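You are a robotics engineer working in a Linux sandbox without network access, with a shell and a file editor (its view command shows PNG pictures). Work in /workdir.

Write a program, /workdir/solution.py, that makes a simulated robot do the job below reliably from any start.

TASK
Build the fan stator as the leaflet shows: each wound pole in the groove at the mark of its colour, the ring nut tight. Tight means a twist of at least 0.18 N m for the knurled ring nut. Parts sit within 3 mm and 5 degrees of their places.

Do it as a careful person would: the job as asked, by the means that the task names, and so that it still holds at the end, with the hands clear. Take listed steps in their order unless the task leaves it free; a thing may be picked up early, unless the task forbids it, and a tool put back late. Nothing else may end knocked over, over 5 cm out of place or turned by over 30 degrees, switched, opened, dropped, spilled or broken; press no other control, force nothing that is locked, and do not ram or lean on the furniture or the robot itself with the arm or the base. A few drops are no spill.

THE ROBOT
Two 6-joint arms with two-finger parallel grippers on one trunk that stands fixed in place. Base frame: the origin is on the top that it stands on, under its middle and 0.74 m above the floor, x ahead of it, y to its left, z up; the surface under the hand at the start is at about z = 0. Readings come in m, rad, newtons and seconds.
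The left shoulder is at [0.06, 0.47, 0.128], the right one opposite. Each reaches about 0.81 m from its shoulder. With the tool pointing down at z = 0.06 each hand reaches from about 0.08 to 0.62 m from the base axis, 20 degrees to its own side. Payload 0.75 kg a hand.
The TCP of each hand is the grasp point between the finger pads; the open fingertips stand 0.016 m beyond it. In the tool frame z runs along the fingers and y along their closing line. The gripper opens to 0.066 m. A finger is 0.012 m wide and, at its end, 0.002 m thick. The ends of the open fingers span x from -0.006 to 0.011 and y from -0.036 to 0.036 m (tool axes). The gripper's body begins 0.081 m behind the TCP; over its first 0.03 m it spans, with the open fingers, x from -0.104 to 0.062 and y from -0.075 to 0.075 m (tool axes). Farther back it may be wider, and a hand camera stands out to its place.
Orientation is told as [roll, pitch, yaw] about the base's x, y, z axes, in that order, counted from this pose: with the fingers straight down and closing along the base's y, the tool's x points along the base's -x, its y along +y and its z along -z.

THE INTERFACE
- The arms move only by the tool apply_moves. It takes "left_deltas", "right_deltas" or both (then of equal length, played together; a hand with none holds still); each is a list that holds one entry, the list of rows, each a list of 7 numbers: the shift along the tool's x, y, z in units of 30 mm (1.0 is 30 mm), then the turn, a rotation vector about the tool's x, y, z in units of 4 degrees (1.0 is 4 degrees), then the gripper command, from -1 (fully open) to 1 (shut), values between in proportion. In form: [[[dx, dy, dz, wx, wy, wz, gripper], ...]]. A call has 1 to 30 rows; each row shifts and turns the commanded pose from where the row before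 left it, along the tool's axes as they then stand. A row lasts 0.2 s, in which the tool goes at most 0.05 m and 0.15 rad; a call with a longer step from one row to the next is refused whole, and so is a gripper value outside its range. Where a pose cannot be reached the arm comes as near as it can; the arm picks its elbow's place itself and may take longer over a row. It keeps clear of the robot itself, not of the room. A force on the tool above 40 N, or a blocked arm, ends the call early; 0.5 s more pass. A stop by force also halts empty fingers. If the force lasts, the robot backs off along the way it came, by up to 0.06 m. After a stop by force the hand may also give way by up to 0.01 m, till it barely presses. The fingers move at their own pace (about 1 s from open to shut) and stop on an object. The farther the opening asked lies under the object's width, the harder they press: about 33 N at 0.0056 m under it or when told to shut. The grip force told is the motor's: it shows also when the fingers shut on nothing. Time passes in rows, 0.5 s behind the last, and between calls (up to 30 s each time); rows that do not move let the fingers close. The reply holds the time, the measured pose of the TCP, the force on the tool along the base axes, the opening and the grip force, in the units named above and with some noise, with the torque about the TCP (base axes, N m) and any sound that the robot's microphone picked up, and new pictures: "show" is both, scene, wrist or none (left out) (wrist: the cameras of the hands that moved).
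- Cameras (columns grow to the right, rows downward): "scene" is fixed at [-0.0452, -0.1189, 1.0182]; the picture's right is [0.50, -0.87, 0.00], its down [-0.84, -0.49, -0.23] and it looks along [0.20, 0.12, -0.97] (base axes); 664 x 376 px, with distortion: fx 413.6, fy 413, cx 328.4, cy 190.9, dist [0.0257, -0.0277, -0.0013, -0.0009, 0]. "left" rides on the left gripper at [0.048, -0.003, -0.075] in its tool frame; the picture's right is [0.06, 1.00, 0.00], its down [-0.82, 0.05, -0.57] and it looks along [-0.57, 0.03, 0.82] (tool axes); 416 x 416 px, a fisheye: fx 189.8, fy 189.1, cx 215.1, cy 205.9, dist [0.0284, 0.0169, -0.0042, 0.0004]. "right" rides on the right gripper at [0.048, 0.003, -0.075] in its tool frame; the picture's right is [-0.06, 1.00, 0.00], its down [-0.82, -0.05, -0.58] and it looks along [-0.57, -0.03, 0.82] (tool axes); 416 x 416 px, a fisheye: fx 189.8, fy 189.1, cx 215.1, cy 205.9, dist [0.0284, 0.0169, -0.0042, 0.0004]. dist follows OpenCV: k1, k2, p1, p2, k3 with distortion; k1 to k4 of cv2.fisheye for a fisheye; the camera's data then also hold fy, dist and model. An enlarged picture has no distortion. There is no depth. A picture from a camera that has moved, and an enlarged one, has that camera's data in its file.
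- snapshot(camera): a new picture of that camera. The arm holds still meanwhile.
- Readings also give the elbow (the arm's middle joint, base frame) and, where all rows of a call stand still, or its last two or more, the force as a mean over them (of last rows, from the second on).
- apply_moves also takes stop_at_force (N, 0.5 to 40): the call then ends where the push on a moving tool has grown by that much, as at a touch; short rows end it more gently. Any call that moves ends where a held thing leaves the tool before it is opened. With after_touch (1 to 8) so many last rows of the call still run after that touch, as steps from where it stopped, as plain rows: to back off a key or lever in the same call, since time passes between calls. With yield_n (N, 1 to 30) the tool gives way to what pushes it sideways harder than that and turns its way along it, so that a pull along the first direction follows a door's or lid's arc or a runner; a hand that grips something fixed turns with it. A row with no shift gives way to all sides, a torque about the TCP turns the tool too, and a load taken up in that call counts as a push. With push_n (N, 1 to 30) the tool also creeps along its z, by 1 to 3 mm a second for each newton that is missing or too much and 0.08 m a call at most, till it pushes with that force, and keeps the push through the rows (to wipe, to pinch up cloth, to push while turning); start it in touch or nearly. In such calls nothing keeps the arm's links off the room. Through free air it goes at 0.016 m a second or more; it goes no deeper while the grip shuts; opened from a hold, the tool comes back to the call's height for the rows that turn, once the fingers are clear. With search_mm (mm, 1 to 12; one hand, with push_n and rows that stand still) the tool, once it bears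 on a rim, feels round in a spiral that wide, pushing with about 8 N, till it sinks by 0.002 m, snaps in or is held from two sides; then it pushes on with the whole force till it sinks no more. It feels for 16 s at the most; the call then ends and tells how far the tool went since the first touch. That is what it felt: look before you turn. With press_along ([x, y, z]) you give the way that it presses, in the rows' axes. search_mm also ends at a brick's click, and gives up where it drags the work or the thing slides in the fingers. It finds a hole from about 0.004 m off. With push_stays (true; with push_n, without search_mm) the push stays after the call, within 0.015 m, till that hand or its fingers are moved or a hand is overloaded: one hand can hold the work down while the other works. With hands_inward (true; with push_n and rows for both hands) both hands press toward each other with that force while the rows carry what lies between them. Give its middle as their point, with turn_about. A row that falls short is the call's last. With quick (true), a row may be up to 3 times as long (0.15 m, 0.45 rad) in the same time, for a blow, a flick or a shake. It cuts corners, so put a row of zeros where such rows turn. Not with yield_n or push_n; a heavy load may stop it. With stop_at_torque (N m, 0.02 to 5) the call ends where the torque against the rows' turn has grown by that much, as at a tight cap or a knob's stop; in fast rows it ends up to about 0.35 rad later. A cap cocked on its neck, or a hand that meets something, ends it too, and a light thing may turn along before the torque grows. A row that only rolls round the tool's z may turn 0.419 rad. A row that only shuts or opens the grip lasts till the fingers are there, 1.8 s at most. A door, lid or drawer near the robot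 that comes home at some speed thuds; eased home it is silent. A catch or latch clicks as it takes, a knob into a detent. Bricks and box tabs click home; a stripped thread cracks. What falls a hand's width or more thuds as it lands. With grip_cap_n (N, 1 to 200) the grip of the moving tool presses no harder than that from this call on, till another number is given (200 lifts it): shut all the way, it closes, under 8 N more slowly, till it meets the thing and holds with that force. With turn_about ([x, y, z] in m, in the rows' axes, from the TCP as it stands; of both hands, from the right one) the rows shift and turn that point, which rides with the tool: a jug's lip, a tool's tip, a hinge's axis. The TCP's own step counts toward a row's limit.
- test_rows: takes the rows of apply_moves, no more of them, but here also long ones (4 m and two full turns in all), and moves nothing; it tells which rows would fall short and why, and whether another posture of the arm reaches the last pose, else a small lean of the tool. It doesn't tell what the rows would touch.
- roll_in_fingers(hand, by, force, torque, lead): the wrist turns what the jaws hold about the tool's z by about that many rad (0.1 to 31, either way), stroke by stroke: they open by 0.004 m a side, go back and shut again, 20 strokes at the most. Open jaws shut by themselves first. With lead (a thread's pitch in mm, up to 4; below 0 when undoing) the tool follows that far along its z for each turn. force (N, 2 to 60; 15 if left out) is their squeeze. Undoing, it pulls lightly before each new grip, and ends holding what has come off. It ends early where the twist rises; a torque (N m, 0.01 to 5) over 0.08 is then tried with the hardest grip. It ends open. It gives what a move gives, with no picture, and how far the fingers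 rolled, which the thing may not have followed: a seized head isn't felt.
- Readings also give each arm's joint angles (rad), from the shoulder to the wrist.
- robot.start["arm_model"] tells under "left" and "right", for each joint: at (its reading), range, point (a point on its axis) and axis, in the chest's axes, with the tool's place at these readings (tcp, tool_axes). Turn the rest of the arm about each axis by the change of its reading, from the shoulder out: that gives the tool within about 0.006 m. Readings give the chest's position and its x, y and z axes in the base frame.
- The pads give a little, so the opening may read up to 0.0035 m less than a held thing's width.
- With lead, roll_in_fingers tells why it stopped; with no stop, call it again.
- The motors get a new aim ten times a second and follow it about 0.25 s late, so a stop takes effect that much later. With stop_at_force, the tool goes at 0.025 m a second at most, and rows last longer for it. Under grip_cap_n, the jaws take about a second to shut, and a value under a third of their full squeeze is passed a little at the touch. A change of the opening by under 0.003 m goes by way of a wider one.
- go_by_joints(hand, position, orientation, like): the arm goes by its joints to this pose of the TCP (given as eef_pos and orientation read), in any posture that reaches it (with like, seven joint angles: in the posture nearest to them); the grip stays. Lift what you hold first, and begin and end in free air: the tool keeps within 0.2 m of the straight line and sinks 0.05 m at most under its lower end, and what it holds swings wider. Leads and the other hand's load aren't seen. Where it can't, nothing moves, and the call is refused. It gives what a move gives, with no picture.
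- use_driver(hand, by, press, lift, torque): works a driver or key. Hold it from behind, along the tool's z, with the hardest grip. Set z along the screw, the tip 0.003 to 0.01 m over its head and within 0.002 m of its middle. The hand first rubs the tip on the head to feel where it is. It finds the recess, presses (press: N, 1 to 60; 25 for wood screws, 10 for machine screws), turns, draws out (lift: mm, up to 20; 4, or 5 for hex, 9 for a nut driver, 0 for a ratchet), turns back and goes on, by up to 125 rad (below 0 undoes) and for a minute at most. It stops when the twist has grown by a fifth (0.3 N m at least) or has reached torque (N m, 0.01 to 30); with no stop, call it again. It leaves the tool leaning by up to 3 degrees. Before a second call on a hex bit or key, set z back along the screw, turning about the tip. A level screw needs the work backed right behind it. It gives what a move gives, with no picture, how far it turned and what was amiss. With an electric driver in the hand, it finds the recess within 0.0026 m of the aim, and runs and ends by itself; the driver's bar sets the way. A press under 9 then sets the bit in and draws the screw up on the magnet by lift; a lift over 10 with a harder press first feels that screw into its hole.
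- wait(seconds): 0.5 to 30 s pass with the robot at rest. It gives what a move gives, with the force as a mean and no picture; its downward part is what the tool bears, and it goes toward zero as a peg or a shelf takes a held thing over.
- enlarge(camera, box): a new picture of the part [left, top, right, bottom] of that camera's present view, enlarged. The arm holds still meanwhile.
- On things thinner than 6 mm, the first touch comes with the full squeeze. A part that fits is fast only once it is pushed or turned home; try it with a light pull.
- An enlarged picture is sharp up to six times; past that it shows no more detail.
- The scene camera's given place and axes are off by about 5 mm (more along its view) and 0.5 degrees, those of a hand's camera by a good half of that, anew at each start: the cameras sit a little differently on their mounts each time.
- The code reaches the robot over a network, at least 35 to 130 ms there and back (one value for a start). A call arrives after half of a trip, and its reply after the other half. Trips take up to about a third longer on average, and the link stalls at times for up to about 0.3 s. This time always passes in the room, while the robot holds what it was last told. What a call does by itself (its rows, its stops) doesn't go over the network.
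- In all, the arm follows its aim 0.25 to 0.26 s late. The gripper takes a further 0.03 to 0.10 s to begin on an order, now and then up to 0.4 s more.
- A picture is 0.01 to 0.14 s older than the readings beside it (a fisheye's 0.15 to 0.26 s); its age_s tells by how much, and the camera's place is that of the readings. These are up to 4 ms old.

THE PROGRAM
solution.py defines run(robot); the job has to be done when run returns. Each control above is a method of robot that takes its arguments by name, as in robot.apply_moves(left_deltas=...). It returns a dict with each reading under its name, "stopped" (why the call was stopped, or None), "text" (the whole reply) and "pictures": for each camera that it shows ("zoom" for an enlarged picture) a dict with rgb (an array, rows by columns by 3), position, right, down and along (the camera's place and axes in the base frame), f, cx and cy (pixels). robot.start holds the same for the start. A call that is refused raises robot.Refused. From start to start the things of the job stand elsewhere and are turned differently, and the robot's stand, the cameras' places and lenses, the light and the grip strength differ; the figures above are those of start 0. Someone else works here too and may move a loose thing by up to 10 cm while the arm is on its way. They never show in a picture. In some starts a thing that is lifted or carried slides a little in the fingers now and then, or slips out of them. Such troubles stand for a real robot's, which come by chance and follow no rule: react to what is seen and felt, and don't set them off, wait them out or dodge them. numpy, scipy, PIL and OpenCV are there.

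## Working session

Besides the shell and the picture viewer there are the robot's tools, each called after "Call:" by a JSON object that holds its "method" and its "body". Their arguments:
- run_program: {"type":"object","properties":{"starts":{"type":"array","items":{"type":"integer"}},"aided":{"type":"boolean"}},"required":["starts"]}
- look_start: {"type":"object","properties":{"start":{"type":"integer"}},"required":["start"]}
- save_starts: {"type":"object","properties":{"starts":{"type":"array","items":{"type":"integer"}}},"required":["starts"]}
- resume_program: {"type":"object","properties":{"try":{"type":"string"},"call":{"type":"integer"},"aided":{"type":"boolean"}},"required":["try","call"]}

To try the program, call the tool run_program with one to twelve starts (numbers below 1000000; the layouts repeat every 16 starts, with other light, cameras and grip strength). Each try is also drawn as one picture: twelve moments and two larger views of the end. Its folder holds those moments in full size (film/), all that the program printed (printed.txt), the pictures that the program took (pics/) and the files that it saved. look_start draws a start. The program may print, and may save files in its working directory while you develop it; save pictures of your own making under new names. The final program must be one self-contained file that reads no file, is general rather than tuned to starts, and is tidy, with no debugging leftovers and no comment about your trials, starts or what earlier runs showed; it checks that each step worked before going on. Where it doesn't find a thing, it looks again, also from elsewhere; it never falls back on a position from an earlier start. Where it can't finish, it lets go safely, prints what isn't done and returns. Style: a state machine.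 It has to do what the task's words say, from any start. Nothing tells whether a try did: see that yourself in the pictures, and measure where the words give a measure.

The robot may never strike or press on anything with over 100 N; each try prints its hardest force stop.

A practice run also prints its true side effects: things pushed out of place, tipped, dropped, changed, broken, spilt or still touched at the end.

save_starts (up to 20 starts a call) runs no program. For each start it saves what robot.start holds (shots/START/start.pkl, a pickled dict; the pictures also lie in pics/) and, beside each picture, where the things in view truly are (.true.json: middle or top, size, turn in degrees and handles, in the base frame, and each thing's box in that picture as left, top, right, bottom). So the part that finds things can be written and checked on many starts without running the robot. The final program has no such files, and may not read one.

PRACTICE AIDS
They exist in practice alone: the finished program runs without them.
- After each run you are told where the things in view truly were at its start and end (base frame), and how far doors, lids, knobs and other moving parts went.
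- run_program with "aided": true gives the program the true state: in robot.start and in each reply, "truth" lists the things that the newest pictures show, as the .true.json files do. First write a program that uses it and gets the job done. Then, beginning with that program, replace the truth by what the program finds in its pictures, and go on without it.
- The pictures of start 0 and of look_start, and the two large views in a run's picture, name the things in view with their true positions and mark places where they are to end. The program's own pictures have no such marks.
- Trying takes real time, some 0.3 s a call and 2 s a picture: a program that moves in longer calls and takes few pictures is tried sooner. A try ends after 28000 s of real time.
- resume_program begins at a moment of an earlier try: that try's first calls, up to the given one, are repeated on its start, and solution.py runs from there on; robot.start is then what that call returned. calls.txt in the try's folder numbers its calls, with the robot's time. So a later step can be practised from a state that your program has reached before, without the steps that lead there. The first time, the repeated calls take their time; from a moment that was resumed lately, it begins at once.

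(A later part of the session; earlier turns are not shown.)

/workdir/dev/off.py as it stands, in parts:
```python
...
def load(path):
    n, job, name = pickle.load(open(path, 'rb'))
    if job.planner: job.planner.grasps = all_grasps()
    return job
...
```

```bash
cd /workdir; sed -n 330,620p src/m_job.py
```

```text
        if self.fittings > 4 or not arm.allows(arm.solve(np.array([self.aim(height), self.aim(0)])), -0.06).all():
            return self.put_aside
        if norm((self.aim(height) - arm.tool)[:2, 3]) > 6 * MM:
            arm.rise_to(self.aim(LET_GO[part.shape] + LIFT)[2, 3])
            arm.glide(self.aim(LET_GO[part.shape] + LIFT))
        arm.glide(self.aim(height), 0.008)
        for _ in range(4):
            if not self.measure():
                return self.put_aside
            beside, _, angle = self.misfit(part, self.move.seat)
            if beside < 1.2 * MM and angle < 2 * DEG:
                break
            arm.land(self.aim(height), 0.8 * MM)
        return self.lower

    def lower(self):
        """Lets the part down till it bears, feels for the opening if need be, and measures how deep it went."""
        arm, part = self.move.arm, self.move.part
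        touch, deep = FIRST_TOUCH[part.shape], LET_GO[part.shape] + 2.5 * MM
        arm.glide(self.aim(touch + 2.5 * MM), 0.004)
        arm.press(3.5, rows=6 if part.shape is RING else 14)
        for pushes_left in range(3, -1, -1):
            if not self.measure():
                return self.put_aside
            beside, height, angle = self.misfit(part, self.move.seat)
            if part.shape is NUT and height < LOWEST_BEARING:
                return self.lift_off
            if height < deep and beside < 1.8 * MM and angle < (3 if part.shape is NUT else 7) * DEG:
                return self.start_nut if part.shape is NUT else self.release
            if part.shape is NUT or beside > 3.5 * MM or angle > 7 * DEG or not pushes_left:
                break
            if height > touch - 3.5 * MM:
                if pushes_left < 3:
                    break
                arm.press(4, rows=3, search_mm=3)
            elif part.shape is RING:
                arm.glide(shift((LET_GO[RING] - height) * Z) @ arm.tool, 0.004, free=False)
            else:
                arm.press(8 - pushes_left, rows=12)
        arm.rise_to(arm.tool[2, 3] + LINE_UP[part.shape] - height)
        return self.align

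    def release(self):
        self.withdraw(self.move.arm, min(self.move.grasp.width + 10 * MM, WIDEST))
        return self.check_seat

    def check_seat(self):
        """Looks, from several sides if need be, whether the part that was let go is on its seat."""
        _, arm, part, _, _, seat = self.move
        height = self.seat_height(arm, part, seat)
        if height is not None and (height < 3.5 * MM or part.shape is NUT):
            part.seat = seat @ shift(height * Z * (part.shape is NUT))
            part.frame = self.bench.hub @ part.seat
            self.tries *= part.shape is NUT
        else:
            part.seat = None
            self.lookout.check_on(arm, part)
        return self.choose

    def seat_height(self, arm, part, seat):
        for whim in range(3):
            if whim and not self.overlook(arm, apply(self.bench.hub @ seat, part.shape.centre), 0.16, whim):
                continue
            if self.lookout.spot_hub(arm):
                height = self.lookout.height_over(arm, part, seat)
                if height is not None:
                    return height
        return None

    # ------------------------------------------------------------ screwing the nut down

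    @property
    def nut(self):
        return next(part for part in self.bench.parts if part.kind == BRASS)

    @property
    def nut_done(self):
        """Whether the nut has an ample twist, a good one after two goes, or has had all its goes."""
        goes, twist = len(self.nut_twists), max(self.nut_twists, default=0)
        return twist > AMPLE_TWIST or goes > 1 and twist > TIGHT_TWIST + 0.03 or goes > 4

    def lift_off(self):
        """Takes back, with a light pull, a nut that the thread has not caught."""
        arm, nut = self.move.arm, self.nut
        print("The thread has not caught the ring nut.")
        side = turned_over(NUT) if self.misfit(nut, self.move.seat)[1] < LOWEST_BEARING else np.eye(4)
        arm.grip(0, grip_cap_n=6)
        arm.take(nut, inverse(arm.tool) @ nut.frame @ side)
        arm.rise_to(arm.tool[2, 3] + 15 * MM)
        arm.grip(0, grip_cap_n=200)
        return self.put_aside

    def start_nut(self):
        """Turns the nut onto the thread before it is let go for the first time."""
        arm, nut = self.move.arm, self.move.part
        arm.grip(0, grip_cap_n=12)
        arm.roll(STROKE_START + STROKE - arm.rolled, 0.3, push_n=3)
        arm.let_go(42 * MM)
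        nut.seat = inverse(self.bench.hub) @ nut.frame
        return self.screw

    def visit_nut(self):
        """Comes back to a nut that is on the shaft but not yet tight."""
        arm = self.nearest_arm(self.nut.middle)
        self.move = Move(0, arm, self.nut, self.planner.grasps[NUT][0], None, shift(NUT_SEAT * Z))
        self.tries += 1
        if self.tries > MOST_TRIES:
            return self.give_up("the ring nut could not be screwed down")
        self.take_turn(arm)
        arm.opening_asked = 42 * MM
        if not self.travel(arm, arm.solve(shift(HOVER * Z) @ self.over_nut())):
            raise Halted("there is no way to the nut")
        if self.nut_height() is None:
            return self.check_seat
        arm.glide(self.over_nut(), 0.008, free=False)
        return self.screw

    def nut_height(self):
        arm = self.move.arm
        return self.lookout.height_over(arm, self.nut, self.move.seat) if self.lookout.spot_hub(arm) else None

    def over_nut(self, roll=STROKE_START):
        """The tool's frame at this roll of the last joint, about on the nut's axis; the fingertips clear the ring."""
        arm, foot = self.move.arm, self.nut.frame[:3, 3]
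        height = max(foot[2] + 2.5 * MM, apply(self.bench.hub, NUT_SEAT * Z)[2] + 3.5 * MM) - foot[2]
        upright = pose(self.bench.hub[:3, :3], foot) @ tool_down(0, height * Z)
        offset = shift(arm.tips * (0.65, 1, 0))
        ahead = arm.solve(upright @ offset)[5] * arm.signs[5] - roll
        return upright @ pose(turn(-Z * ahead)) @ offset

    def off_nut(self):
        """How far the fingers have got beside the nut."""
        arm = self.move.arm
        return norm((self.over_nut(arm.rolled) - arm.tool)[:2, 3])

    def screw(self):
        """One stroke: back with open fingers, a look at the nut, and forward under a moderate grip."""
        arm, heights = self.move.arm, self.nut_heights
        arm.let_go(42 * MM)
        if self.off_nut() > 4 * MM:
            arm.glide(self.over_nut(arm.rolled), 0.005, free=False)
        arm.roll(STROKE_START - arm.rolled, 0.41, rest=2)
        height = self.nut_height()
        if height is None:
            return self.release
        if len(heights) > 30:
            return self.give_up("the ring nut does not go down")
        heights.append(height)
        self.nut.seat = inverse(self.bench.hub) @ self.nut.frame
        arm.close_in(self.over_nut())
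        if len(heights) > 5 and (max(heights[-6:]) < 2.5 * MM or min(heights[-6:]) > 9.5 * MM):
            return self.lift_off
        arm.grip(0, grip_cap_n=18)
        if abs(arm.opening - 27 * MM) > 3 * MM:
            return self.release
        if abs(apply(inverse(arm.tool), self.nut.middle)[0]) > 5.5 * MM:
            return self.screw
        if height > 10 * MM:
            arm.roll(STROKE, 0.3, push_n=3)
            return self.screw
        if height > 3 * MM:
            return self.tighten if arm.roll(STROKE, 0.19, stop_at_torque=0.12) else self.screw
        return self.tighten if arm.roll(STROKE - 1, 0.1, stop_at_torque=0.12) else self.screw

    def tighten(self):
        """Grips afresh and hard, and turns in small steps till the wrist feels the twist or the pads slip."""
        arm, twist = self.move.arm, 0.0
        if arm.rolled > STROKE_START + STROKE - 0.9:
            return self.screw
        arm.let_go(36 * MM)
        arm.close_in(self.over_nut(arm.rolled))
        arm.grip(0, grip_cap_n=200)
        width = arm.opening
        for _ in range(18):
            arm.roll(0.03, 0.05)
            if arm.opening < width - 0.6 * MM:
                break
            twist = max(twist, arm.torque[2] - WRIST_FRICTION)
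            if twist > AMPLE_TWIST:
                break
        else:
            arm.roll(0.4, 0.05, stop_at_torque=AMPLE_TWIST)
        arm.synchronise()
        if twist > 0.12:
            self.nut_twists.append(twist)
            self.nut_heights = []
        if not self.nut_done:
            return self.screw
        self.withdraw(arm, 42 * MM)
        self.nut.seat = shift(NUT_SEAT * Z)
        return self.inspect

    # ------------------------------------------------------------ ends

    def inspect(self):
        """Looks over all that is on the hub, before the ring goes on and at the end."""
        arm, fitted = self.move.arm, [part for part in self.bench.parts if part.seat is not None]
        self.inspections += 1
        misfits = {}
        for whim in range(3):
            unseen = [part for part in fitted if part not in misfits]
            if unseen and self.overlook(arm, apply(self.bench.hub, HUB_TOP * Z), 0.17, whim) and self.lookout.spot_hub(arm):
                misfits.update(self.lookout.seatings(arm, unseen))
        twists = {part: twist for part, (height, twist) in misfits.items() if part.shape is POLE and height < 4 * MM}
        for part, twist in twists.items():
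            if abs(twist) > 2.5 * DEG and self.inspections < 9:
                move = self.planner.direct(part, part.frame, [[part.seat]])[0]
                if move:
                    untwist = nudged(np.eye(4), np.r_[0, 0, 0, -twist * Z], DOVETAIL)
                    self.move = move._replace(grasp=move.grasp._replace(frame=untwist @ move.grasp.frame))
                    return self.straighten
        if not self.nut_done:
            for part in fitted:
                if part not in twists and len(twists) > 5:
                    part.seat = None
            return self.choose
        faults = [part for part in fitted if part not in misfits or misfits[part][0] > 4 * MM or abs(misfits[part][1]) > 5 * DEG]
        self.park(arm)
        for part in faults:
            print(f"Not done: a {part.name} does not show square on its seat.")
        if max(self.nut_twists) < TIGHT_TWIST:
            print(f"Not done: the fingers slip on the ring nut at {max(self.nut_twists):.2f} N m.")
        elif not faults:
            print(f"The stator is built, and the ring nut is tight with {max(self.nut_twists):.2f} N m.")
        return None

    def straighten(self):
        """Squares a pole that is twisted in its groove, by closing the fingers on it where it should be."""
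        _, arm, part, grasp, _, _ = self.move
        self.take_turn(arm)
        arm.opening_asked = grasp.opening
        if self.travel(arm, arm.solve(arm.stages(part.frame @ grasp.frame)[2])) and self.lookout.track(arm, part):
            arm.glide(arm.stages(part.frame @ grasp.frame)[1])
            if self.lookout.track(arm, part):
                arm.close_in(part.frame @ grasp.frame)
                arm.grip(0, grip_cap_n=20)
            self.withdraw(arm, grasp.opening)
        return self.inspect

    def recover(self):
        """Notes what was being tried, and gets the hands back into free air after a stop."""
        if self.move:
            _, arm, part, grasp, stand, _ = self.move
            self.planner.failed.append((arm, (stand if arm.load and stand is not None else part.frame) @ grasp.frame))
        for arm in self.busy:
            if arm.load:
                return self.put_aside
            if arm in self.arms and arm.tool[2, 3] < 0.1:
                if arm.opening_asked < arm.opening:
                    arm.let_go(min(arm.opening + 10 * MM, WIDEST))
                arm.rise_to(0.1)
        return self.resume

    def give_up(self, reason):
        """Lets go of what is held, clears the hands away and tells what is left to do."""
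        for arm in self.arms:
            with contextlib.suppress(Halted, self.robot.Refused):
                if arm.load:
                    points = apply(arm.load.hold, arm.load.shape.corners)
                    for _ in range(4):
                        room = self.bench.clearance(arm, arm.joints[None], arm.opening, arm.load, points)[0]
                        arm.glide(shift(-max(room, 0) * Z) @ arm.tool, 0.008, free=False)
                    arm.press(3, rows=14)
                if arm.tool[2, 3] < 0.1 or arm.load:
                    arm.let_go(min(arm.opening + 12 * MM, WIDEST))
                    arm.rise_to(arm.tool[2, 3] + 0.06)
                self.park(arm)
        left = collections.Counter(NAMES[kind] for kind in LEAFLET_STEPS)
        left.subtract(part.name for part in self.bench.parts if part.seat is not None)
        print(f"Not done, because {reason}. Still to fit:", ", ".join(left.elements()) or "nothing", "- the nut is not tight.")
        return None


def run(robot):
    job = Job(robot)
    state = job.find_hub
    while state:
        state = job.step(state)
```

```bash
cd /workdir; cat src/c_camera.py
```

```text
# ---------------------------------------------------------------- pictures

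TABLE_TINT = np.array([0.79, 1.0, 0.88])
# Tints are red - green and green - blue, as shares of the brightness, and how much lighter than its ground it is.
COLOUR = {NOTHING: (-0.02, 0.01, 0), STEEL: (0, 0, 0), BLACK: (0, 0, 0), CREAM: (0.01, 0.065, 0), BRASS: (0.04, 0.11, 0),
          COPPER: (0.21, 0.15, 0), RED: (0.35, 0.01, 0), YELLOW: (0.08, 0.26, 0), BLUE: (-0.09, -0.23, 0),
          TRACK: (0.08, 0.06, 0.1), TIN: (0, 0.02, 0)}
# Middle and half width of the hue in degrees, and the least strength of the tint.
HUES = {RED: (0, 13, 0.13), COPPER: (36, 22, 0.10), YELLOW: (75, 15, 0.14), BLUE: (248, 18, 0.12),
        BRASS: (75, 22, 0.05)}


class View:
    """One picture, white-balanced, with its lens and the camera's frame."""

    def __init__(self, picture, gains, frame):
        self.picture, self.frame = picture, frame
        self.rgb = np.asarray(picture["rgb"], np.float32) * np.float32(gains)
        self.focus = np.array([picture["f"], picture.get("fy", picture["f"])])
        self.middle = np.array([picture["cx"], picture["cy"]])
        self.model, self.dist = picture.get("model"), np.array(picture.get("dist", ()), float)
        self.size = np.array(self.rgb.shape[1::-1])
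        smooth = cv2.GaussianBlur(self.rgb, (0, 0), 0.7)
        red, green, blue = cv2.split(smooth)
        total = red + green + blue + 20
        self.chroma = cv2.merge([(red - green) / total, (green - blue) / total])
        self.light = np.log(smooth + 15)
        self.tint = np.dstack([self.chroma, 0.2 * self.light[..., 0]])

    def merged(self, width):
        """The view with dark lines up to this width in pixels filled in."""
        kernel = cv2.getStructuringElement(cv2.MORPH_ELLIPSE, (int(width) | 1,) * 2)
        return View(dict(self.picture, rgb=cv2.morphologyEx(self.rgb, cv2.MORPH_CLOSE, kernel)), np.ones(3), self.frame)

    def share(self, material, darker=0.35):
        """For each pixel, from 0 to 1, how much it has the colour of this material; black is so much darker than most."""
        if material == BLACK:
            light = self.light.mean(2)
            return np.clip((np.percentile(light, 75) - light - darker) / 0.2, 0, 1) * np.float32(norm(self.chroma) < 0.05)
        middle, half, least = HUES[material]
        strength, hue = cv2.cartToPolar(*cv2.split(self.chroma), angleInDegrees=True)
        off = np.abs((hue - middle + 180) % 360 - 180)
        return np.clip(0.5 + (half - off) / 6, 0, 1) * np.clip(0.5 + (strength / least - 1) * 2, 0, 1)

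    def pixels(self, points):
        """Where points, given in the camera's frame, show in the picture."""
        if self.model == "fisheye":
            radius = norm(points[..., :2])
            angle = np.arctan2(radius, points[..., 2])
            bent = angle * np.polyval(np.r_[self.dist[::-1], 1], angle ** 2)
            flat = points[..., :2] * (bent / np.maximum(radius, 1e-9))[..., None]
        else:
            flat = points[..., :2] / np.maximum(points[..., 2:], 1e-4)
            if self.model == "radial":
                square = np.minimum((flat ** 2).sum(-1, keepdims=True), 1.5)
                flat = flat * (1 + self.dist[0] * square + self.dist[1] * square ** 2)
        return flat * self.focus + self.middle

    def project(self, points):
        return self.pixels(apply(inverse(self.frame), points))

    def inside(self, pixels, margin=0):
        return ((pixels >= margin) & (pixels <= self.size - 1 - margin)).all(-1)

    def ray(self, pixel):
        """The direction, in the base frame, in which a pixel looks."""
        flat = np.zeros(2)
        for _ in range(12):
            angle = norm(flat)
            direction = np.r_[unit(flat) * np.sin(angle), np.cos(angle)]
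            flat = flat + 0.7 * (pixel - self.pixels(direction)) / self.focus
        return self.frame[:3, :3] @ direction


def sample(image, pixels):
    return cv2.remap(image, pixels.astype(np.float32), None, cv2.INTER_LINEAR, borderMode=cv2.BORDER_REPLICATE)


def camera_frame(picture):
    axes = np.array([picture["right"], picture["down"], picture["along"]]).T
    return pose(Rotation.from_matrix(axes).as_matrix(), picture["position"])


def facing(direction):
    """A camera's axes when it is swung to look along this direction."""
    return swing(Z, unit(direction))


class Eye:
    """A camera of the robot; its colours are balanced on the green bench."""

    def __init__(self, robot, name):
        self.robot, self.name = robot, name
        self.gains, self.bench_pixels = np.ones(3), 2000
        self.place = camera_frame(robot.start["pictures"][name])
        self.balance(robot.start["pictures"][name])
        self.lens = View(robot.start["pictures"][name], self.gains, self.place)

    @property
    def camera(self):
        return self.place

    def balance(self, picture):
        rgb = np.asarray(picture["rgb"], float).reshape(-1, 3)
        red, green, blue = rgb.T
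        bench = rgb[(green > 1.12 * red) & (green > 1.02 * blue) & (green > 40) & (green < 230)]
        if len(bench) > self.bench_pixels:
            self.gains, self.bench_pixels = TABLE_TINT / np.median(bench / bench[:, 1:2], axis=0), len(bench)

    def screens(self):
        """Shapes, with their poses in the camera's frame, that always stand in this camera's way."""
        return []

    def snapshot(self):
        picture = self.robot.snapshot(camera=self.name)["pictures"][self.name]
        self.balance(picture)
        return View(picture, self.gains, self.camera)

    def close_up(self, point, radius):
        """An enlarged picture of the ball round the point, or None where the camera can't see it."""
        middle = apply(inverse(self.camera), point)
        if middle[2] < 0.55 * norm(middle) or not self.lens.inside(self.lens.pixels(middle)):
            return None
        rim = self.lens.pixels(middle + radius * np.array([X, Y, -X, -Y]) @ facing(middle).T)
        half = int(np.clip(np.ptp(rim, axis=0).max() / 2, 35, 145))
        # A large box that reaches to a fisheye's rim comes out coarse.
        leeway = np.maximum(1.35 * self.lens.focus - 1.7 * half, 0)
        centre = np.clip((rim.min(0) + rim.max(0)) / 2, self.lens.middle - leeway, self.lens.middle + leeway)
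        left, top = np.clip(centre, half, self.lens.size - half).astype(int) - half
        box = [int(left), int(top), int(left + 2 * half), int(top + 2 * half)]
        return View(self.robot.enlarge(camera=self.name, box=box)["pictures"]["zoom"], self.gains, self.camera)


class Fit:
    """Lays a shape's edges over those of an enlarged picture; poses are in the camera's frame."""

    def __init__(self, view, shape, colour=RED, screens=()):
        self.view, self.shape, self.screens = view, shape, screens
        self.tints = np.array([COLOUR[colour if m == PLASTIC else m] for m in range(len(COLOUR) + 1)], np.float32)

    def edges(self, frame):
        """Visible edge points with their pixels, normals, expected change of tint and weights."""
        view, shape = self.view, self.shape
        wanted = view.inside(view.pixels(apply(frame, shape.points)), 3)
        points, across, lengths, behind, ahead = shape.outline(inverse(frame)[:3, 3], wanted)
        placed = apply(frame, points)
        free = np.ones(len(points), bool)
        for screen, place in self.screens:
            for side in (-0.5 * MM, 0.5 * MM):
                rays = unit(apply(frame, points + side * across)) @ place[:3, :3]
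                free &= screen.cast(inverse(place)[:3, 3], rays)[0] > norm(placed) + 0.5 * MM
        pixels = view.pixels(placed)
        along = np.cross(unit(placed), across @ frame[:3, :3].T)
        normals = unit(view.pixels(placed + 1e-4 * along) - pixels)[:, ::-1] * (1, -1)
        normals *= np.sign(((view.pixels(apply(frame, points + 1e-4 * across)) - pixels) * normals).sum(1))[:, None]
        return points[free], pixels[free], normals[free], (self.tints[ahead] - self.tints[behind])[free], lengths[free]

    def cover(self, frame, material, share):
        """The mean of a share over where this material of the shape should show; 0 if little of it is in sight."""
        middle = apply(frame, self.shape.centre)
        rays = unit(middle + raster(24, self.shape.radius / 12).reshape(-1, 3) @ facing(middle).T)
        distance, solid = self.shape.cast(inverse(frame)[:3, 3], rays @ frame[:3, :3])
        drawn = self.shape.material_of(solid) == material
        shown = drawn & self.view.inside(self.view.pixels(rays))
        for screen, place in self.screens:
            shown &= screen.cast(inverse(place)[:3, 3], rays @ place[:3, :3])[0] > distance
        return sample(share, self.view.pixels(rays[shown])[None]).mean() if shown.sum() > 0.35 * drawn.sum() else 0.0

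    def response(self, pixels, normals, change, offsets, width):
        """How well the picture shows each edge at each offset along its normal, about 1 for a clear one."""
        steps = np.arange(offsets[0] - width, offsets[-1] + width + 0.01, 0.5)
        line = pixels[:, None] + normals[:, None] * steps[:, None]
        aside = normals[:, None, ::-1] * (1.2, -1.2)
        count = round(2 * width)

        def contrast(image):
            total = np.cumsum(sum(sample(image, line + k * aside) for k in (-1, 0, 1)) / 3, axis=1)
            total = np.concatenate([0 * total[:, :1], total], axis=1)
            ahead = total[:, 2 * count + 1:] - total[:, count + 1:-count]
            return (ahead - total[:, count:-count - 1] + total[:, :-2 * count - 1]) / count

        size = norm(change)
        tinted = (contrast(self.view.tint) * unit(change)[:, None]).sum(2) / np.maximum(size, 0.05)[:, None]
        plain = norm(contrast(self.view.light)) / 0.5
        return np.where(size[:, None] > 0.12, np.maximum(tinted, 0), plain)

    def scan(self, frame, moves, width):
        """For each shift of the pose, how much of its edges the picture shows, blurred to this width in pixels."""
        edges = self.edges(frame)
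        if len(edges[0]) < 20:
            return np.zeros(len(moves))
        every = max(1, len(edges[0]) // 350)
        points, _, normals, change, lengths = (column[::every] for column in edges)
        at, half = self.view.pixels(apply(frame, points)[:, None] + moves), normals[:, None] * width
        size = norm(change)[:, None]
        tinted = ((sample(self.view.tint, at + half) - sample(self.view.tint, at - half)) * change[:, None]).sum(2)
        plain = norm(sample(self.view.light, at + half) - sample(self.view.light, at - half)) / 0.5
        return every * lengths @ (np.where(size > 0.12, tinted / np.maximum(size, 0.05) ** 2, plain).clip(0, 0.8) - 0.1)

    def slide(self, frame, reach):
        """The pose moved across the picture, by at most reach, to where most edges agree."""
        span = reach * self.view.focus[0] / apply(frame, self.shape.centre)[2]
        count = int(min(span / 1.5, 15)) + 1
        moves = raster(2 * count + 1, reach / count).reshape(-1, 3)
        score = self.scan(frame, moves, max(1.5, span / count))
        return shift(moves[np.argmax(score - 0.05 * (score.max() + 1) * (norm(moves) / reach) ** 2)]) @ frame

    def refine(self, frame, reaches=(6, 4, 2.5, 2, 1.5), slack=(0.01, 0.2), pivot=None):
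        """Robust least squares on the edges; slack says how far (m, rad) the first guess may be off at the pivot."""
        first, centre = frame, self.shape.centre if pivot is None else pivot
        prior = np.repeat(1 / np.array(slack), 3) * 3
        self.quality = self.evidence = 0.0
        for reach in reaches:
            points, pixels, normals, change, lengths = self.edges(frame)
            if len(points) < 20:
                return frame
            offsets = np.arange(-2 * reach - 1, 2 * reach + 1.01) / 2
            response = self.response(pixels, normals, change, offsets, min(round(reach + 0.9) / 2, 3))
            best = 1 + np.argmax((np.sqrt(response) * np.exp(-0.25 * (offsets / reach) ** 2))[:, 1:-1], axis=1)
            before, peak, after = (response[np.arange(len(best)), best + k] for k in (-1, 0, 1))
            found = offsets[best] + np.clip(0.25 * (before - after) / np.minimum(before - 2 * peak + after, -1e-6), -0.5, 0.5)
            strength = np.clip((peak - 0.06) / 0.3, 0, 1) * (peak >= np.maximum(before, after))
            targets = pixels + normals * found[:, None]
            for _ in range(4):
                placed = apply(frame, points)
                miss = ((targets - self.view.pixels(placed)) * normals).sum(1)
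                pull = np.c_[normals, -(normals * placed[:, :2]).sum(1) / placed[:, 2]] * self.view.focus[0] / placed[:, 2:]
                jacobian = np.c_[pull, np.cross(placed - apply(frame, centre), pull)]
                weight = lengths * strength / (1 + (miss / (0.3 * reach)) ** 2)
                weighted = jacobian.T * weight
                step = np.linalg.solve(weighted @ jacobian + np.diag(prior ** 2),
                                       weighted @ miss + prior ** 2 * difference(first, frame, centre))
                frame = nudged(frame, step, centre)
            self.quality = np.average(strength * (np.abs(miss) < 0.67 * reach), weights=lengths)
            self.evidence = (self.quality - 0.1) * lengths.sum()
        return frame
```

```bash
cd /workdir; cat src/d_finders.py; cat dev/drive.py dev/stub.py dev/res.sh dev/off.py dev/ed.py
```

```text
# ---------------------------------------------------------------- finding parts in a close picture

# Which way is up, in its own frame, for a pole that stands, lies on a side or lies on its shoe.
POLE_RESTS = unit(np.array([(0, 0, 1), (0.31, 0.95, 0), (0.31, -0.95, 0), (-1, 0, 0)]))


class PoleFinder:
    """Gives a pole's whole pose: outlines from all sides make the guesses, edges refine them."""
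    CELLS, CELL, PLAY, DISTANCE = 30, 2 * MM, 4, 0.15

    def __init__(self, count=260):
        height = 1 - (2 * np.arange(count) + 1) / count
        around = np.arange(count) * np.pi * (3 - 5 ** 0.5)
        self.sights = [facing(np.sqrt(1 - h * h) * heading(a) + h * Z) for h, a in zip(height, around)]
        rays = unit(raster(self.CELLS, self.CELL).reshape(-1, 3) + self.DISTANCE * Z)
        outlines = []
        for sight in self.sights:
            seen = POLE.material_of(POLE.cast(POLE.centre - self.DISTANCE * sight[:, 2], rays @ sight.T)[1])
            for material in (PLASTIC, COPPER):
                mask = (seen == material).astype(np.float32).reshape(self.CELLS, -1)
                outlines.append(cv2.GaussianBlur(mask, (0, 0), 0.5))
        self.outlines = np.array(outlines).reshape(count, -1)

    def guesses(self, view, shares, point):
        """Likely poses, in the camera's frame, of the pole whose middle is near the point."""
        plastic, copper = (cv2.GaussianBlur(s, (0, 0), 0.35 * self.CELL * view.focus[0] / point[2]) for s in shares)
        gains = cv2.merge([2.0 * plastic - 0.8 + 0.2 * copper, 1.6 * copper - 0.7 + 0.2 * plastic])
        grid = raster(self.CELLS + 2 * self.PLAY, self.CELL)
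        turns = [facing(point) @ turn(Z * a) for a in np.arange(0, 360, 12) * DEG]
        scores = []
        for axes in turns:
            patch = sample(gains, view.pixels(point + grid @ axes.T))
            windows = np.lib.stride_tricks.sliding_window_view(patch, (self.CELLS, self.CELLS), (0, 1))
            scores.append(self.outlines @ windows.reshape(-1, self.outlines.shape[1]).T)
        scores = np.array(scores)
        best, place = scores.max(2), scores.argmax(2)
        rotations = np.einsum("aij,bkj->abik", np.array(turns), np.array(self.sights))
        up = np.einsum("i,abij->abj", view.frame[2, :3], rotations)
        choices = [(np.where(up @ rest > np.cos(16 * DEG), best, -1e9).argmax(), rest) for rest in POLE_RESTS]
        free = np.where(up[..., 2] > -0.4, best, -1e9).ravel()
        for _ in range(4):
            index = free.argmax()
            choices.append((index, up.reshape(-1, 3)[index]))
            free[np.einsum("abij,ij->ab", rotations, rotations.reshape(-1, 3, 3)[index]).ravel() > 2.8] = -1e9
        frames = []
        for index, upward in choices:
            a, b = np.unravel_index(index, best.shape)
            if best[a, b] > 0.6 * best.max():
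                row, column = np.array(divmod(place[a, b], 2 * self.PLAY + 1)) - self.PLAY
                middle = point + turns[a] @ np.array([column, row, 0]) * self.CELL
                frames.append(pose(rotations[a, b] @ swing(upward, up[a, b]), middle) @ shift(-POLE.centre))
        return frames

    @staticmethod
    def agreement(view, shares, frame):
        """How well the plastic and the copper of a pole at this pose cover those of the picture, 0 to 1."""
        middle = apply(frame, POLE.centre)
        points = middle + raster(56, 1.05 * MM).reshape(-1, 3) @ facing(middle).T
        solid = POLE.cast(inverse(frame)[:3, 3], unit(points) @ frame[:3, :3])[1]
        near = cv2.dilate((solid >= 0).astype(np.uint8).reshape(56, 56), np.ones((7, 7))).ravel() > 0
        pixels = view.pixels(points)
        common = either = 0
        for material, share in zip((PLASTIC, COPPER), shares):
            drawn = (POLE.material_of(solid) == material)[near & view.inside(pixels)]
            shown = sample(share, pixels[None])[0][near & view.inside(pixels)]
            common, either = common + (drawn * shown).sum(), either + np.maximum(drawn, shown).sum()
        return common / max(either, 1)

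    def find(self, view, colour, point, known=None):
        """The pose in the base frame, and its score, of the pole of this colour near the point."""
        shares, fit = (view.share(colour), view.share(COPPER)), Fit(view, POLE, colour)
        to_camera = inverse(view.frame)
        middle = apply(to_camera, point)
        for radius in (36 * MM, 28 * MM):
            grid = middle + raster(40, radius / 20).reshape(-1, 3) @ facing(middle).T
            weight = sample(shares[0] + 0.5 * shares[1], view.pixels(grid)[None])[0] * (norm(grid - middle) < radius)
            if weight.sum() < 20:
                return None, 0.0
            middle = weight @ grid / weight.sum()
        frames = self.guesses(view, shares, middle)
        if known is not None:
            frames.append(fit.slide(to_camera @ known, 5 * MM))
        scale = view.focus[0] / middle[2] * MM
        found = []
        for frame in frames:
            frame = fit.refine(frame, np.maximum(np.array([3, 2.2, 1.6, 1.2, 0.9, 0.7, 0.5, 0.4]) * scale, 1.5))
            placed = view.frame @ frame
            lowest = apply(placed, POLE.corners)[:, 2].min()
            resting = (POLE_RESTS @ placed[2, :3]).max() > np.cos(6 * DEG)
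            score = self.agreement(view, shares, frame) + 0.5 * fit.quality + 0.02 * resting
            found.append((score - 10 * max(0, -lowest - 6 * MM), len(found), placed))
        return max(found)[::-2] if found else (None, 0.0)


def find_round(view, shape, point, known=None, screens=()):
    """The pose in the base frame, and its score, of the ring or the nut near the point; a level one is preferred."""
    to_camera = inverse(view.frame)
    scale = view.focus[0] / apply(to_camera, point)[2] * MM
    fit = rough = Fit(view, shape, screens=screens)
    leans = [(0, 1), (27, 6), (85, 8)]
    if shape is RING:
        rough, leans = Fit(view.merged(2.6 * scale), MERGED_RING, screens=screens), leans + [(155, 6), (180, 1)]
        body, coloured = BLACK, np.maximum(view.share(BLACK, 0.05), view.share(COPPER) * 0.5)
    else:
        body, coloured = BRASS, cv2.dilate(view.share(BRASS) * np.float32(norm(view.chroma) < 0.21), np.ones((3, 3)))

    def rated(guess):
        level = abs(guess[2, 2]) > np.cos(3 * DEG)
        slack = (0.01, 0.01 if level else 0.3)
        frame = rough.slide(rough.slide(to_camera @ guess, 16 * MM), 3 * MM)
        frame = rough.refine(frame, np.maximum(np.array([0.15, 0.11, 0.07]) * shape.radius / MM * scale, 1.5), slack)
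        frame = fit.refine(frame, np.maximum(np.array([1.2, 0.9, 0.7, 0.5, 0.4]) * scale, 1.5), slack)
        match = np.clip(2 * fit.cover(frame, body, coloured) - 0.4, 0, 1)
        return match * fit.evidence * (1.2 if level else 1), match * fit.quality, view.frame @ frame

    found = [rated(pose(turn(heading(2 * np.pi * k / count) * lean * DEG), point) @ shift(-shape.centre))
             for lean, count in leans for k in range(count)] + ([] if known is None else [rated(known)])
    best = max(found, key=lambda entry: entry[0])[2]
    face, axis = apply(best, 2 * shape.centre), best[:3, 2]
    sight = unit(face - view.frame[:3, 3])
    for normal in (Z * np.sign(axis[2]), 2 * (axis @ sight) * sight - axis):
        found.append(rated(pose(swing(axis, normal) @ best[:3, :3], face) @ shift(-2 * shape.centre)))
    _, score, frame = max(found, key=lambda entry: entry[0])
    if shape is NUT and frame[:3, 2] @ (Z if known is None else known[:3, 2] + 0.3 * Z) < 0:
        frame = frame @ turned_over(NUT)
    return frame, score


MARK_PLACES = np.array([heading(PITCH * k) * MARK_RADIUS + Z * DISC_TOP for k in range(GROOVES)])


def blobs(mask, least):
    _, _, stats, middles = cv2.connectedComponentsWithStats(mask.astype(np.uint8))
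    return middles[1:][stats[1:, cv2.CC_STAT_AREA] >= least]


def guess_hub(view, before, filled):
    """The rough pose at which the hub's ring of colours shows best: marks, and terminals at the filled grooves."""
    cell = 2 * MM
    grid = raster(300, cell) + before[:3, 3] * (1, 1, 0)
    places = [turn(Z * PITCH * k) @ TERMINAL + DISC_TOP * Z if k in filled else MARK_PLACES[k] for k in range(GROOVES)]
    shares, spots = [view.share(colour) for colour in MARKS], []
    for k, place in enumerate(places):
        points = grid + place * Z
        pixels = view.project(points)
        visible = view.inside(pixels) & (apply(inverse(view.frame), points)[..., 2] > 0)
        share = sample(shares[k % 3], pixels) * np.float32(visible)
        spots.append(cv2.blur(share, (5, 5)) + cv2.blur(cv2.dilate(share, np.ones((3, 3))), (3, 3)) - 2 * cv2.blur(share, (17, 17)))
    found = []
    for yaw in np.arange(0, 360, 3) * DEG:
        steps = np.round(places @ turn(Z * yaw).T / cell).astype(int)
        score = sum(np.roll(spot, (-y, -x), (0, 1)) for spot, (x, y, _) in zip(spots, steps))
        found.append((score.max() + 0.3 * heading(yaw) @ before[:3, 0], yaw, *grid.reshape(-1, 3)[score.argmax(), :2]))
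    _, yaw, x, y = max(found)
    return pose(turn(Z * yaw), (x, y, 0))


def hub_by_marks(view, frame):
    """The hub's pose in the camera's frame, from a rough one and its coloured marks; None if too few show."""
    expected = view.pixels(apply(frame, MARK_PLACES))
    scale = view.focus[0] / frame[2, 3] * MM
    spots = [np.vstack([blobs(view.share(colour) > 0.5, 25 * scale ** 2), [(1e4, 1e4)]]) for colour in MARKS]
    best, matches = 0, []
    for move in (spot - expected[k] for k in range(GROOVES) for spot in spots[k % 3][:-1]):
        gaps = [norm(spots[k % 3] - expected[k] - move) / scale for k in range(GROOVES)]
        score = sum(max(0, 11 - gap.min()) for gap in gaps)
        if score > best and norm(move) < 60 * scale:
            best, matches = score, [(k, spots[k % 3][gap.argmin()]) for k, gap in enumerate(gaps) if gap.min() < 11]
    if len(matches) < 5:
        return None
    numbers, pixels = map(np.array, zip(*matches))

    def misses(step):
        return np.r_[(view.pixels(apply(nudged(frame, step), MARK_PLACES[numbers])) - pixels).ravel(), step * np.repeat([30, 8], 3)]

    return nudged(frame, least_squares(misses, np.zeros(6), loss="soft_l1", x_scale=0.01).x)
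"""dev only: runs the Job with logging and checkpoints"""
import lib, traceback, builtins, functools
from lib import *
from harness import *
R = None
class V(str):
    __repr__ = str.__str__
def r1(v, k=1e3, n=1): return V('[' + ' '.join('%.*f' % (n, x) for x in np.ravel(v) * k) + ']')
def wrap(cls, name, after):
    f = getattr(cls, name)
    @functools.wraps(f)
    def g(*a, **k):
        t = time.process_time(); out = f(*a, **k)
        try: after(out, time.process_time() - t, *a, **k)
        except Exception: R.p('logerr', traceback.format_exc())
        return out
    setattr(cls, name, g)
FRESH = dict(inspections=0, nut_heights=[], nut_twists=[])
LAST = {}; DATA = False; LIMIT = 900
def near_truth(p, kind):
    key = {RED: 'red w', YELLOW: 'yellow w', BLUE: 'blue w', COPPER: 'conn', BRASS: 'nut'}[kind]
    T = [t for t in getattr(R, 'last_truth', []) if key in t['name']]
    if not T: return ''
    t = min(T, key=lambda t: norm(p - t['centre'])); return 'true-err %s tilt %s' % (r1(p - t['centre'], 1e3, 0), t['tilt'])
def pack(v): return {k: (x.astype(np.float16) if k == 'rgb' else x) for k, x in vars(v).items() if k not in ('chroma', 'light', 'tint', 'picture')}
def pic(name, im): cv2.imwrite('z%03d_%s.jpg' % (R.n, name), im, [1, 90])
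def hooks():
    wrap(Fit, 'refine', lambda o, t, s, *a, **k: (LAST.update(fit=s, frame=o), LAST.setdefault('qs', []).append(s.quality)))
    wrap(Eye, 'close_up', lambda o, t, *a, **k: LAST.update(view=o))
    wrap(PoleFinder, 'find', lambda o, t, *a, **k: LAST.update(score=o[1], found=o[0]))
    fr = lib.find_round
    def find_round(*a, **k):
        o = fr(*a, **k); LAST.update(score=o[1], found=o[0]); return o
    lib.find_round = find_round
    def ex(o, t, s, eye, kind, point, known=None):
        v = LAST['view']
        if v is None: return R.p('  examine no view', NAMES[kind], r1(point, 1e3, 0))
        f = LAST['found']; c = point if f is None else apply(f, SHAPES[kind].centre)
        R.p('  examine', eye.name, NAMES[kind], 'OK' if o is not None else 'no', '%.2f' % LAST['score'], r1(c, 1e3, 0), '' if f is None else ('up', r1(f[2, :3], 1, 2), 'low', r1(apply(f, SHAPES[kind].corners)[:, 2].min())), near_truth(c, kind), 'cpu %.1f' % t)
        if DATA: pickle.dump((pack(v), kind, point, R.last_truth, eye.screens() and (eye.opening, eye.screens()[0][1]), s.bench.hub), open('ex%03d.pkl' % R.n, 'wb'))
        if f is not None: pic('ex', overlay(Fit(v, SHAPES[kind], kind), inverse(v.frame) @ f, 1))
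    wrap(Lookout, 'examine', ex)
    def tr(o, t, s, eye, part):
        F = LAST['fit']; R.p('  track', NAMES[part.kind], o, '%.2f' % F.quality, r1(part.middle), 'up', r1(part.frame[2, :3], 1, 2), near_truth(part.middle, part.kind)); pic('tr', overlay(F, LAST['frame'], 1))
    wrap(Lookout, 'track', tr)
    def ho(o, t, s, eye, part, seat):
        F = LAST['fit']; R.p('  height', NAMES[part.kind], o and round(o * 1e3, 1), '%.2f' % F.quality, near_truth(part.middle, part.kind)); pic('ho', overlay(F, LAST['frame'], 1))
        if DATA and LAST['view']: pickle.dump(dict(view=pack(LAST['view']), kind=part.kind, seat=seat, tool=inverse(eye.camera) @ eye.tool, opening=eye.opening, hub=s.bench.hub, others=[(p.kind, p.frame) for p in s.bench.parts if p is not part], truth=getattr(R, 'last_truth', None), state=LAST['state']), open('ho%04d.pkl' % R.n, 'wb'))
    wrap(Lookout, 'height_over', ho)
    tl = Lookout.track_load
    def track_load(s, arm, doubt, guided=None):
        part = arm.load; before = part.hold.copy(); LAST['qs'] = []; t = time.process_time(); o = tl(s, arm, doubt, guided); F = LAST['fit']; h = inverse(part.hold); t = time.process_time() - t
        R.p('  load', NAMES[part.kind], o, r1(LAST['qs'], 1, 2), r1(part.middle), 'up', r1(part.frame[2, :3], 1, 2), near_truth(part.middle, part.kind), 'hold', r1(h[:3, 3]), r1(h[:3, 2], 1, 2), 'cpu %.1f' % t if t > 1 else '')
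        pic('ld', overlay(F, inverse(arm.camera) @ part.frame, 1))
        if DATA: pickle.dump(dict(view=pack(F.view), kind=part.kind, before=before, after=part.hold, tool=inverse(arm.camera) @ arm.tool, opening=arm.opening, hub=s.bench.hub, others=[(p.kind, p.frame) for p in s.bench.parts if p is not part], truth=getattr(R, 'last_truth', None), state=LAST['state'], doubt=doubt), open('ld%04d.pkl' % R.n, 'wb'))
        return o
    Lookout.track_load = track_load
    def th(o, t, s, eye, slack=0):
        F = LAST['fit']; R.p('  track hub', o, '%.2f' % F.quality, r1(s.bench.hub[:3, 3])); pic('hub', overlay(F, LAST['frame'], 1, col=(255, 0, 255)))
    wrap(Lookout, 'track_hub', th); wrap(Lookout, 'search_hub', lambda o, t, s, eye: R.p('  SEARCH hub', eye.name, o, r1(s.bench.hub[:3, 3]), 'cpu %.1f' % t))
    wrap(Lookout, 'seatings', lambda o, t, s, eye, parts: R.p('  SEATINGS', [(NAMES[p.kind][:3], r1(h), r1(a, 1 / DEG)) for p, (h, a) in o.items()], 'true', [t['yaw'] for t in getattr(R, 'last_truth', []) if 'wound' in t['name']]))
    wrap(Lookout, 'sight_hub', lambda o, t, s, eye: R.p('  sight hub', eye.name, o is not None and r1((eye.camera @ o)[:3, 3]), '%.2f' % LAST['fit'].quality if 'fit' in LAST else ''))
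    wrap(Arm, 'find_fingertips', lambda o, t, s: R.p('  tips', s.name, o, r1(s.tips), '%.2f' % LAST['fit'].quality))
    def nm(o, t, s, parts):
        R.p('  PLAN', o and ('%.1f' % o.cost, o.arm.name, o.part.name, r1(o.part.middle, 1e3, 0), 'up', r1(o.part.frame[2, :3], 1, 1), 'z', r1(o.grasp.frame[:3, 2], 1, 1), 'y', r1(o.grasp.frame[:3, 1], 1, 0), r1(o.grasp.frame[:3, 3], 1e3, 0), 'op %.0f' % (o.grasp.opening * 1e3), 'seat' if o.stand is None else ('stand', r1(apply(o.stand, o.part.shape.centre), 1e3, 0), r1(o.stand[2, :3], 1, 1))), 'cpu %.1f' % t)
    wrap(Planner, 'next_move', nm); wrap(Planner, 'clearing_move', nm)
    wrap(Job, 'misfit', lambda o, t, s, part, seat: R.p('  MISFIT %.1f %.1f %.1f' % (o[0] * 1e3, o[1] * 1e3, o[2] / DEG), r1(apply(inverse(s.bench.hub @ seat) @ part.frame, DOVETAIL * (part.shape is POLE))[:2] - DOVETAIL[:2] * (part.shape is POLE)), r1(turn_vector((inverse(s.bench.hub @ seat) @ part.frame)[:3, :3]), 1 / DEG)))
    wrap(Arm, 'close_in', lambda o, t, s, goal: R.p('  close_in err', r1((inverse(goal) @ s.tool)[:3, 3]), r1(turn_vector((inverse(goal) @ s.tool)[:3, :3]), 1 / DEG)))
    wrap(Bench, 'outline_flats', lambda o, t, s: R.p('  fixtures', [(r1(f[:2, 3], 1e3, 0), round(np.arctan2(f[1, 0], f[0, 0]) / DEG)) for f in [s.leaflet, s.hub @ s.plate] + s.boards], 'cpu %.1f' % t))
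    wrap(Bench, 'route', lambda o, t, s, arm, goal, margin=0: (o is None or len(o) > 1 or t > .5) and R.p('  route', arm.name, o and len(o), 'cpu %.1f' % t))
    def fo(o, t, s, path, stride=.045, free=True):
        R.motion.append(('follow', s.name, s.joints, s.reading - s.command, s.joints - np.array(path)[-1], s.bias.copy(), stride, free))
    wrap(Arm, 'follow', fo)
    def la(o, t, s, goal, tolerance=0):
        e = s.tool[:3, 3] - goal[:3, 3]
        if norm(e) > .002: R.p('  land err', r1(e), 'bias', r1(s.bias, 1e3, 0))
    wrap(Arm, 'land', la)
    def pl(o, t, s, rows, **k):
        txt = R.log[-1][2]['text']; x = [l for l in txt.split('\n') if not l.startswith(('t:', 'left_', 'right_', 'chest', 'left joints', 'right joints'))]
        if x or k or LAST['state'] == 'tighten': R.p('  play', s.name, {a: b for a, b in k.items() if a != 'press_along'}, x, 'tool', r1(s.tool[:3, 3]), 'op', s.opening, 'T', s.torque[2], 'G', R.log[-1][2][s.name + '_grip_force'])
    wrap(Arm, 'play', pl)
def dump(job, state, name):
    eyes = job.bench.arms + [job.scene]; poles = job.lookout.poles
    for e in eyes + [job]: e.robot = None
    job.lookout.poles = None
    pickle.dump((R.n, job, state and state.__name__), open(name, 'wb'))
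    for e in eyes + [job]: e.robot = R
    job.lookout.poles = poles
def run(robot, resume=None, stop=None):
    global R
    R = Logged(robot); R.motion = []; hooks(); lib.print = lambda *a: (R.p('PRINT', *a), builtins.print(*a))
    try:
        if resume:
            R.base, job, name = pickle.load(open(resume, 'rb')); job.lookout.poles = PoleFinder(); job.planner.grasps = all_grasps(); state = getattr(job, name) if name else job.choose
            for e in job.bench.arms + [job.scene, job]: e.robot = R
            for k, v in FRESH.items(): vars(job).setdefault(k, v)
        else:
            job = Job(R); state = job.find_hub
        while state:
            LAST['state'] = state.__name__; R.p('STATE', state.__name__, 'real %.0f' % (time.time() - R.t0))
            if state.__name__ in ('choose', 'screw'): dump(job, state, 'ck%04d.pkl' % R.n)
            if stop and stop(job, state): break
            state = job.step(state) if hasattr(job, 'step') else state()
            if R.n - R.base > LIMIT: R.p('LIMIT'); break
        dump(job, state, 'end.pkl'); R.p('END real %.0f' % (time.time() - R.t0))
    except Exception:
        R.p(traceback.format_exc()); raise
    finally:
        pickle.dump(R.motion, open('motion.pkl', 'wb'))
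import sys; sys.path.insert(0, '/workdir/dev')
import drive
drive.DATA = True
def run(robot): drive.run(robot)
#!/bin/bash
# usage: res.sh 032_start6 393 'stop expr'
cat > /workdir/solution.py <<X
import sys; sys.path.insert(0, '/workdir/dev')
import drive
drive.DATA = True
def run(robot): drive.run(robot, resume='/workdir/runs/$1/ck$(printf %04d $2).pkl', stop=lambda job, state: ${3:-False})
X
from lib import *
import lib
def load(path):
    n, job, name = pickle.load(open(path, 'rb'))
    if job.planner: job.planner.grasps = all_grasps()
    return job
def why(bench, arm, q, opening=WIDEST, but=None, floor=0.):
    upper, fore, tcp = arm.links(q); tool = tcp @ shift(arm.tips); local, room = hand_points(opening); hand = apply(tool, local)
    elbow = arm.shoulder + upper @ UPPER_ARM
    pts = np.vstack([hand, arm.shoulder + ELBOW_POINTS @ upper.T, elbow + np.linspace(0.06, 0.26, 5)[:, None] * fore[:, 2]]); room = np.r_[room, np.full(len(ELBOW_POINTS), 6 * MM), np.full(5, .022)]
    names = {id(v): k for k, v in vars(lib).items() if isinstance(v, Shape)}
    out = [(names[id(s)], s.gap(apply(inverse(f), pts)) - room) for s, f in bench.obstacles(but)] + [('floor', bench.floor_gap(pts - floor * Z) - room)]
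    out += [('ownfore', rod_gap(np.where((local[:,2:]>-.17),hand,9), elbow, elbow + .22 * fore[:, 2], .022)), ('ownupper', rod_gap(hand, arm.shoulder, elbow, .045))]
    out = sorted((round(g.min() * 1e3, 1), n, tuple((local[g.argmin()] * 1e3).round().astype(int).tolist()) if g.argmin() < len(local) else 'arm') for n, g in out)[:2]
    return round(bench.clearance(arm, q[None], opening, but, floor=floor)[0] * 1e3, 1), [(float(a), b, c) for a, b, c in out]
import json
def pictures(run):
    """call number -> picture dict"""
    d='/workdir/runs/%s/'%run
    calls=[int(l.split()[0]) for l in open(d+'calls.txt') if l.split()[-1] in('enlarge','snapshot')]
    files=sorted(glob.glob(d+'pics/*.png'),key=lambda f:int(os.path.basename(f).split('_')[0]))
    files=[f for f in files if not os.path.basename(f).startswith('000_')]
    assert len(files)==len(calls),(len(files),len(calls))
    return dict(zip(calls,files))
def view_of(job, eye, f, opening=None):
    p=json.load(open(f[:-4]+'.json')); p['rgb']=cv2.imread(f)[:,:,::-1]
    if isinstance(eye,Arm):
        eye.reading=eye.solve_tcp(camera_frame(p)@inverse(eye.mount_given))
        if opening is not None: eye.opening=opening
    return View(p,eye.gains,eye.camera)
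def sub(f, a, b):
    f='/workdir/'+f; s=open(f).read(); assert s.count(a)==1, (f,a,s.count(a)); open(f,'w').write(s.replace(a,b))
def cut(f, a, b, new):
    """replace from the start of a up to (not including) b"""
    f='/workdir/'+f; s=open(f).read(); assert s.count(a)==1, (f,a,s.count(a)); i=s.index(a); j=s.index(b,i+1) if b else len(s); open(f,'w').write(s[:i]+new+s[j:])
```

Call:
{"method": "look_start", "body": {"start": 13}}

```text
t: 0.0
left_eef_pos: [0.2244, 0.4704, 0.1279]
left_orientation: [0.007, -0.377, -0.009]
left_wrist_force: [0.0, -0.3, 0.3]
left_wrist_torque: [-0.01, 0.0, 0.01]
left_opening: 0.0661
left_grip_force: 0.0
left_joint angles: [0.005, -0.937, 0.0, 2.642, -0.009, 1.059, 0.0]
left_elbow: [-0.146, 0.471, 0.3541]
right_eef_pos: [0.3625, -0.4149, 0.3101]
right_orientation: [-0.003, 0.005, 0.0]
right_wrist_force: [0.1, 0.5, -0.5]
right_wrist_torque: [0.01, 0.0, 0.0]
right_opening: 0.0661
right_grip_force: 0.2
right_joint angles: [0.182, -0.133, 0.0, 1.445, -0.002, 1.836, 0.182]
right_elbow: [0.0791, -0.4669, 0.4331]
chest position: [-0.0001, 0.0, 0.1281]
chest axes: [[1.0, -0.0002, 0.0], [0.0002, 1.0, 0.0], [0.0, 0.0, 1.0]]
pictures: runs/044_start13/pics/000_scene.png, runs/044_start13/pics/000_right.png, runs/044_start13/pics/000_left.png
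```

Call:
{"method": "look_start", "body": {"start": 14}}

```text
t: 0.0
left_eef_pos: [0.2978, 0.4697, 0.2045]
left_orientation: [0.002, -0.487, -0.002]
left_wrist_force: [0.7, -0.6, 0.1]
left_wrist_torque: [0.01, -0.02, 0.01]
left_opening: 0.0659
left_grip_force: 0.1
left_joint angles: [0.003, -0.73, 0.0, 2.335, -0.002, 1.049, 0.002]
left_elbow: [-0.0949, 0.4699, 0.391]
right_eef_pos: [0.3299, -0.3841, 0.3381]
right_orientation: [-0.004, 0.007, 0.0]
right_wrist_force: [-0.9, -0.6, 0.9]
right_wrist_torque: [-0.01, -0.03, 0.02]
right_opening: 0.0659
right_grip_force: 0.1
right_joint angles: [0.309, -0.185, 0.0, 1.403, -0.002, 1.932, 0.307]
right_elbow: [0.063, -0.469, 0.434]
chest position: [-0.0001, -0.0001, 0.1279]
chest axes: [[1.0, -0.0002, 0.0], [0.0002, 1.0, 0.0], [0.0, 0.0, 1.0]]
pictures: runs/045_start14/pics/000_scene.png, runs/045_start14/pics/000_right.png, runs/045_start14/pics/000_left.png
```

View /workdir/runs/044_start13/pics/000_scene.png

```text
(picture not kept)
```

View /workdir/runs/045_start14/pics/000_scene.png

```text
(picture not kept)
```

```bash
cd /workdir; ls runs/037_start29 | grep -v '^z\|^ld\|^ex\|^ho' | head -60; ls runs/037_start29/film; python - <<'E'
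import pickle
s=pickle.load(open('shots/13/start.pkl','rb'))
print(s['arm_model']['left'])
E
```

```text
calls.txt
ck0055.pkl
ck0088.pkl
ck0111.pkl
ck0136.pkl
ck0156.pkl
ck0170.pkl
ck0193.pkl
ck0218.pkl
ck0250.pkl
ck0273.pkl
ck0302.pkl
ck0323.pkl
ck0354.pkl
ck0380.pkl
ck0384.pkl
ck0411.pkl
end.pkl
film
film.png
log.txt
motion.pkl
pics
printed.txt
solution.py
00_0s.png
01_29s.png
02_59s.png
03_91s.png
04_118s.png
05_152s.png
06_192s.png
07_252s.png
08_312s.png
09_413s.png
10_511s.png
11_600s.png
{'at': [0.00576, -0.93654, 0.0, 2.64225, -0.00785, 1.05976, 0.0007], 'range': [[-3.05433, 3.05433], [-1.81514, 1.22173], [0.0, 0.0], [0.03491, 3.10669], [-3.05433, 3.05433], [-1.8326, 2.19911], [-3.05433, 3.05433]], 'point': [[0.06, 0.47, -0.048], [0.06, 0.47, 0.0], [0.06, 0.47, 0.0], [-0.1464, 0.4712, 0.2258], [0.0518, 0.47, 0.1989], [0.1509, 0.4695, 0.1854], [0.1894, 0.47, 0.088]], 'axis': [[0.0, 0.0, -1.0], [0.0057, 1.0, 0.0], [0.0, 0.0, 0.0], [0.0057, 1.0, 0.0], [-0.9909, 0.0057, 0.1345], [0.0068, 0.9999, 0.0078], [-0.3673, -0.0048, 0.9301]], 'slides': [False, False, False, False, False, False, False], 'tcp': [0.2243, 0.4704, -0.0003], 'tool_axes': [[-0.9298, 0.0076, -0.368], [0.0053, 1.0, 0.0072], [0.368, 0.0048, -0.9298]]}
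```

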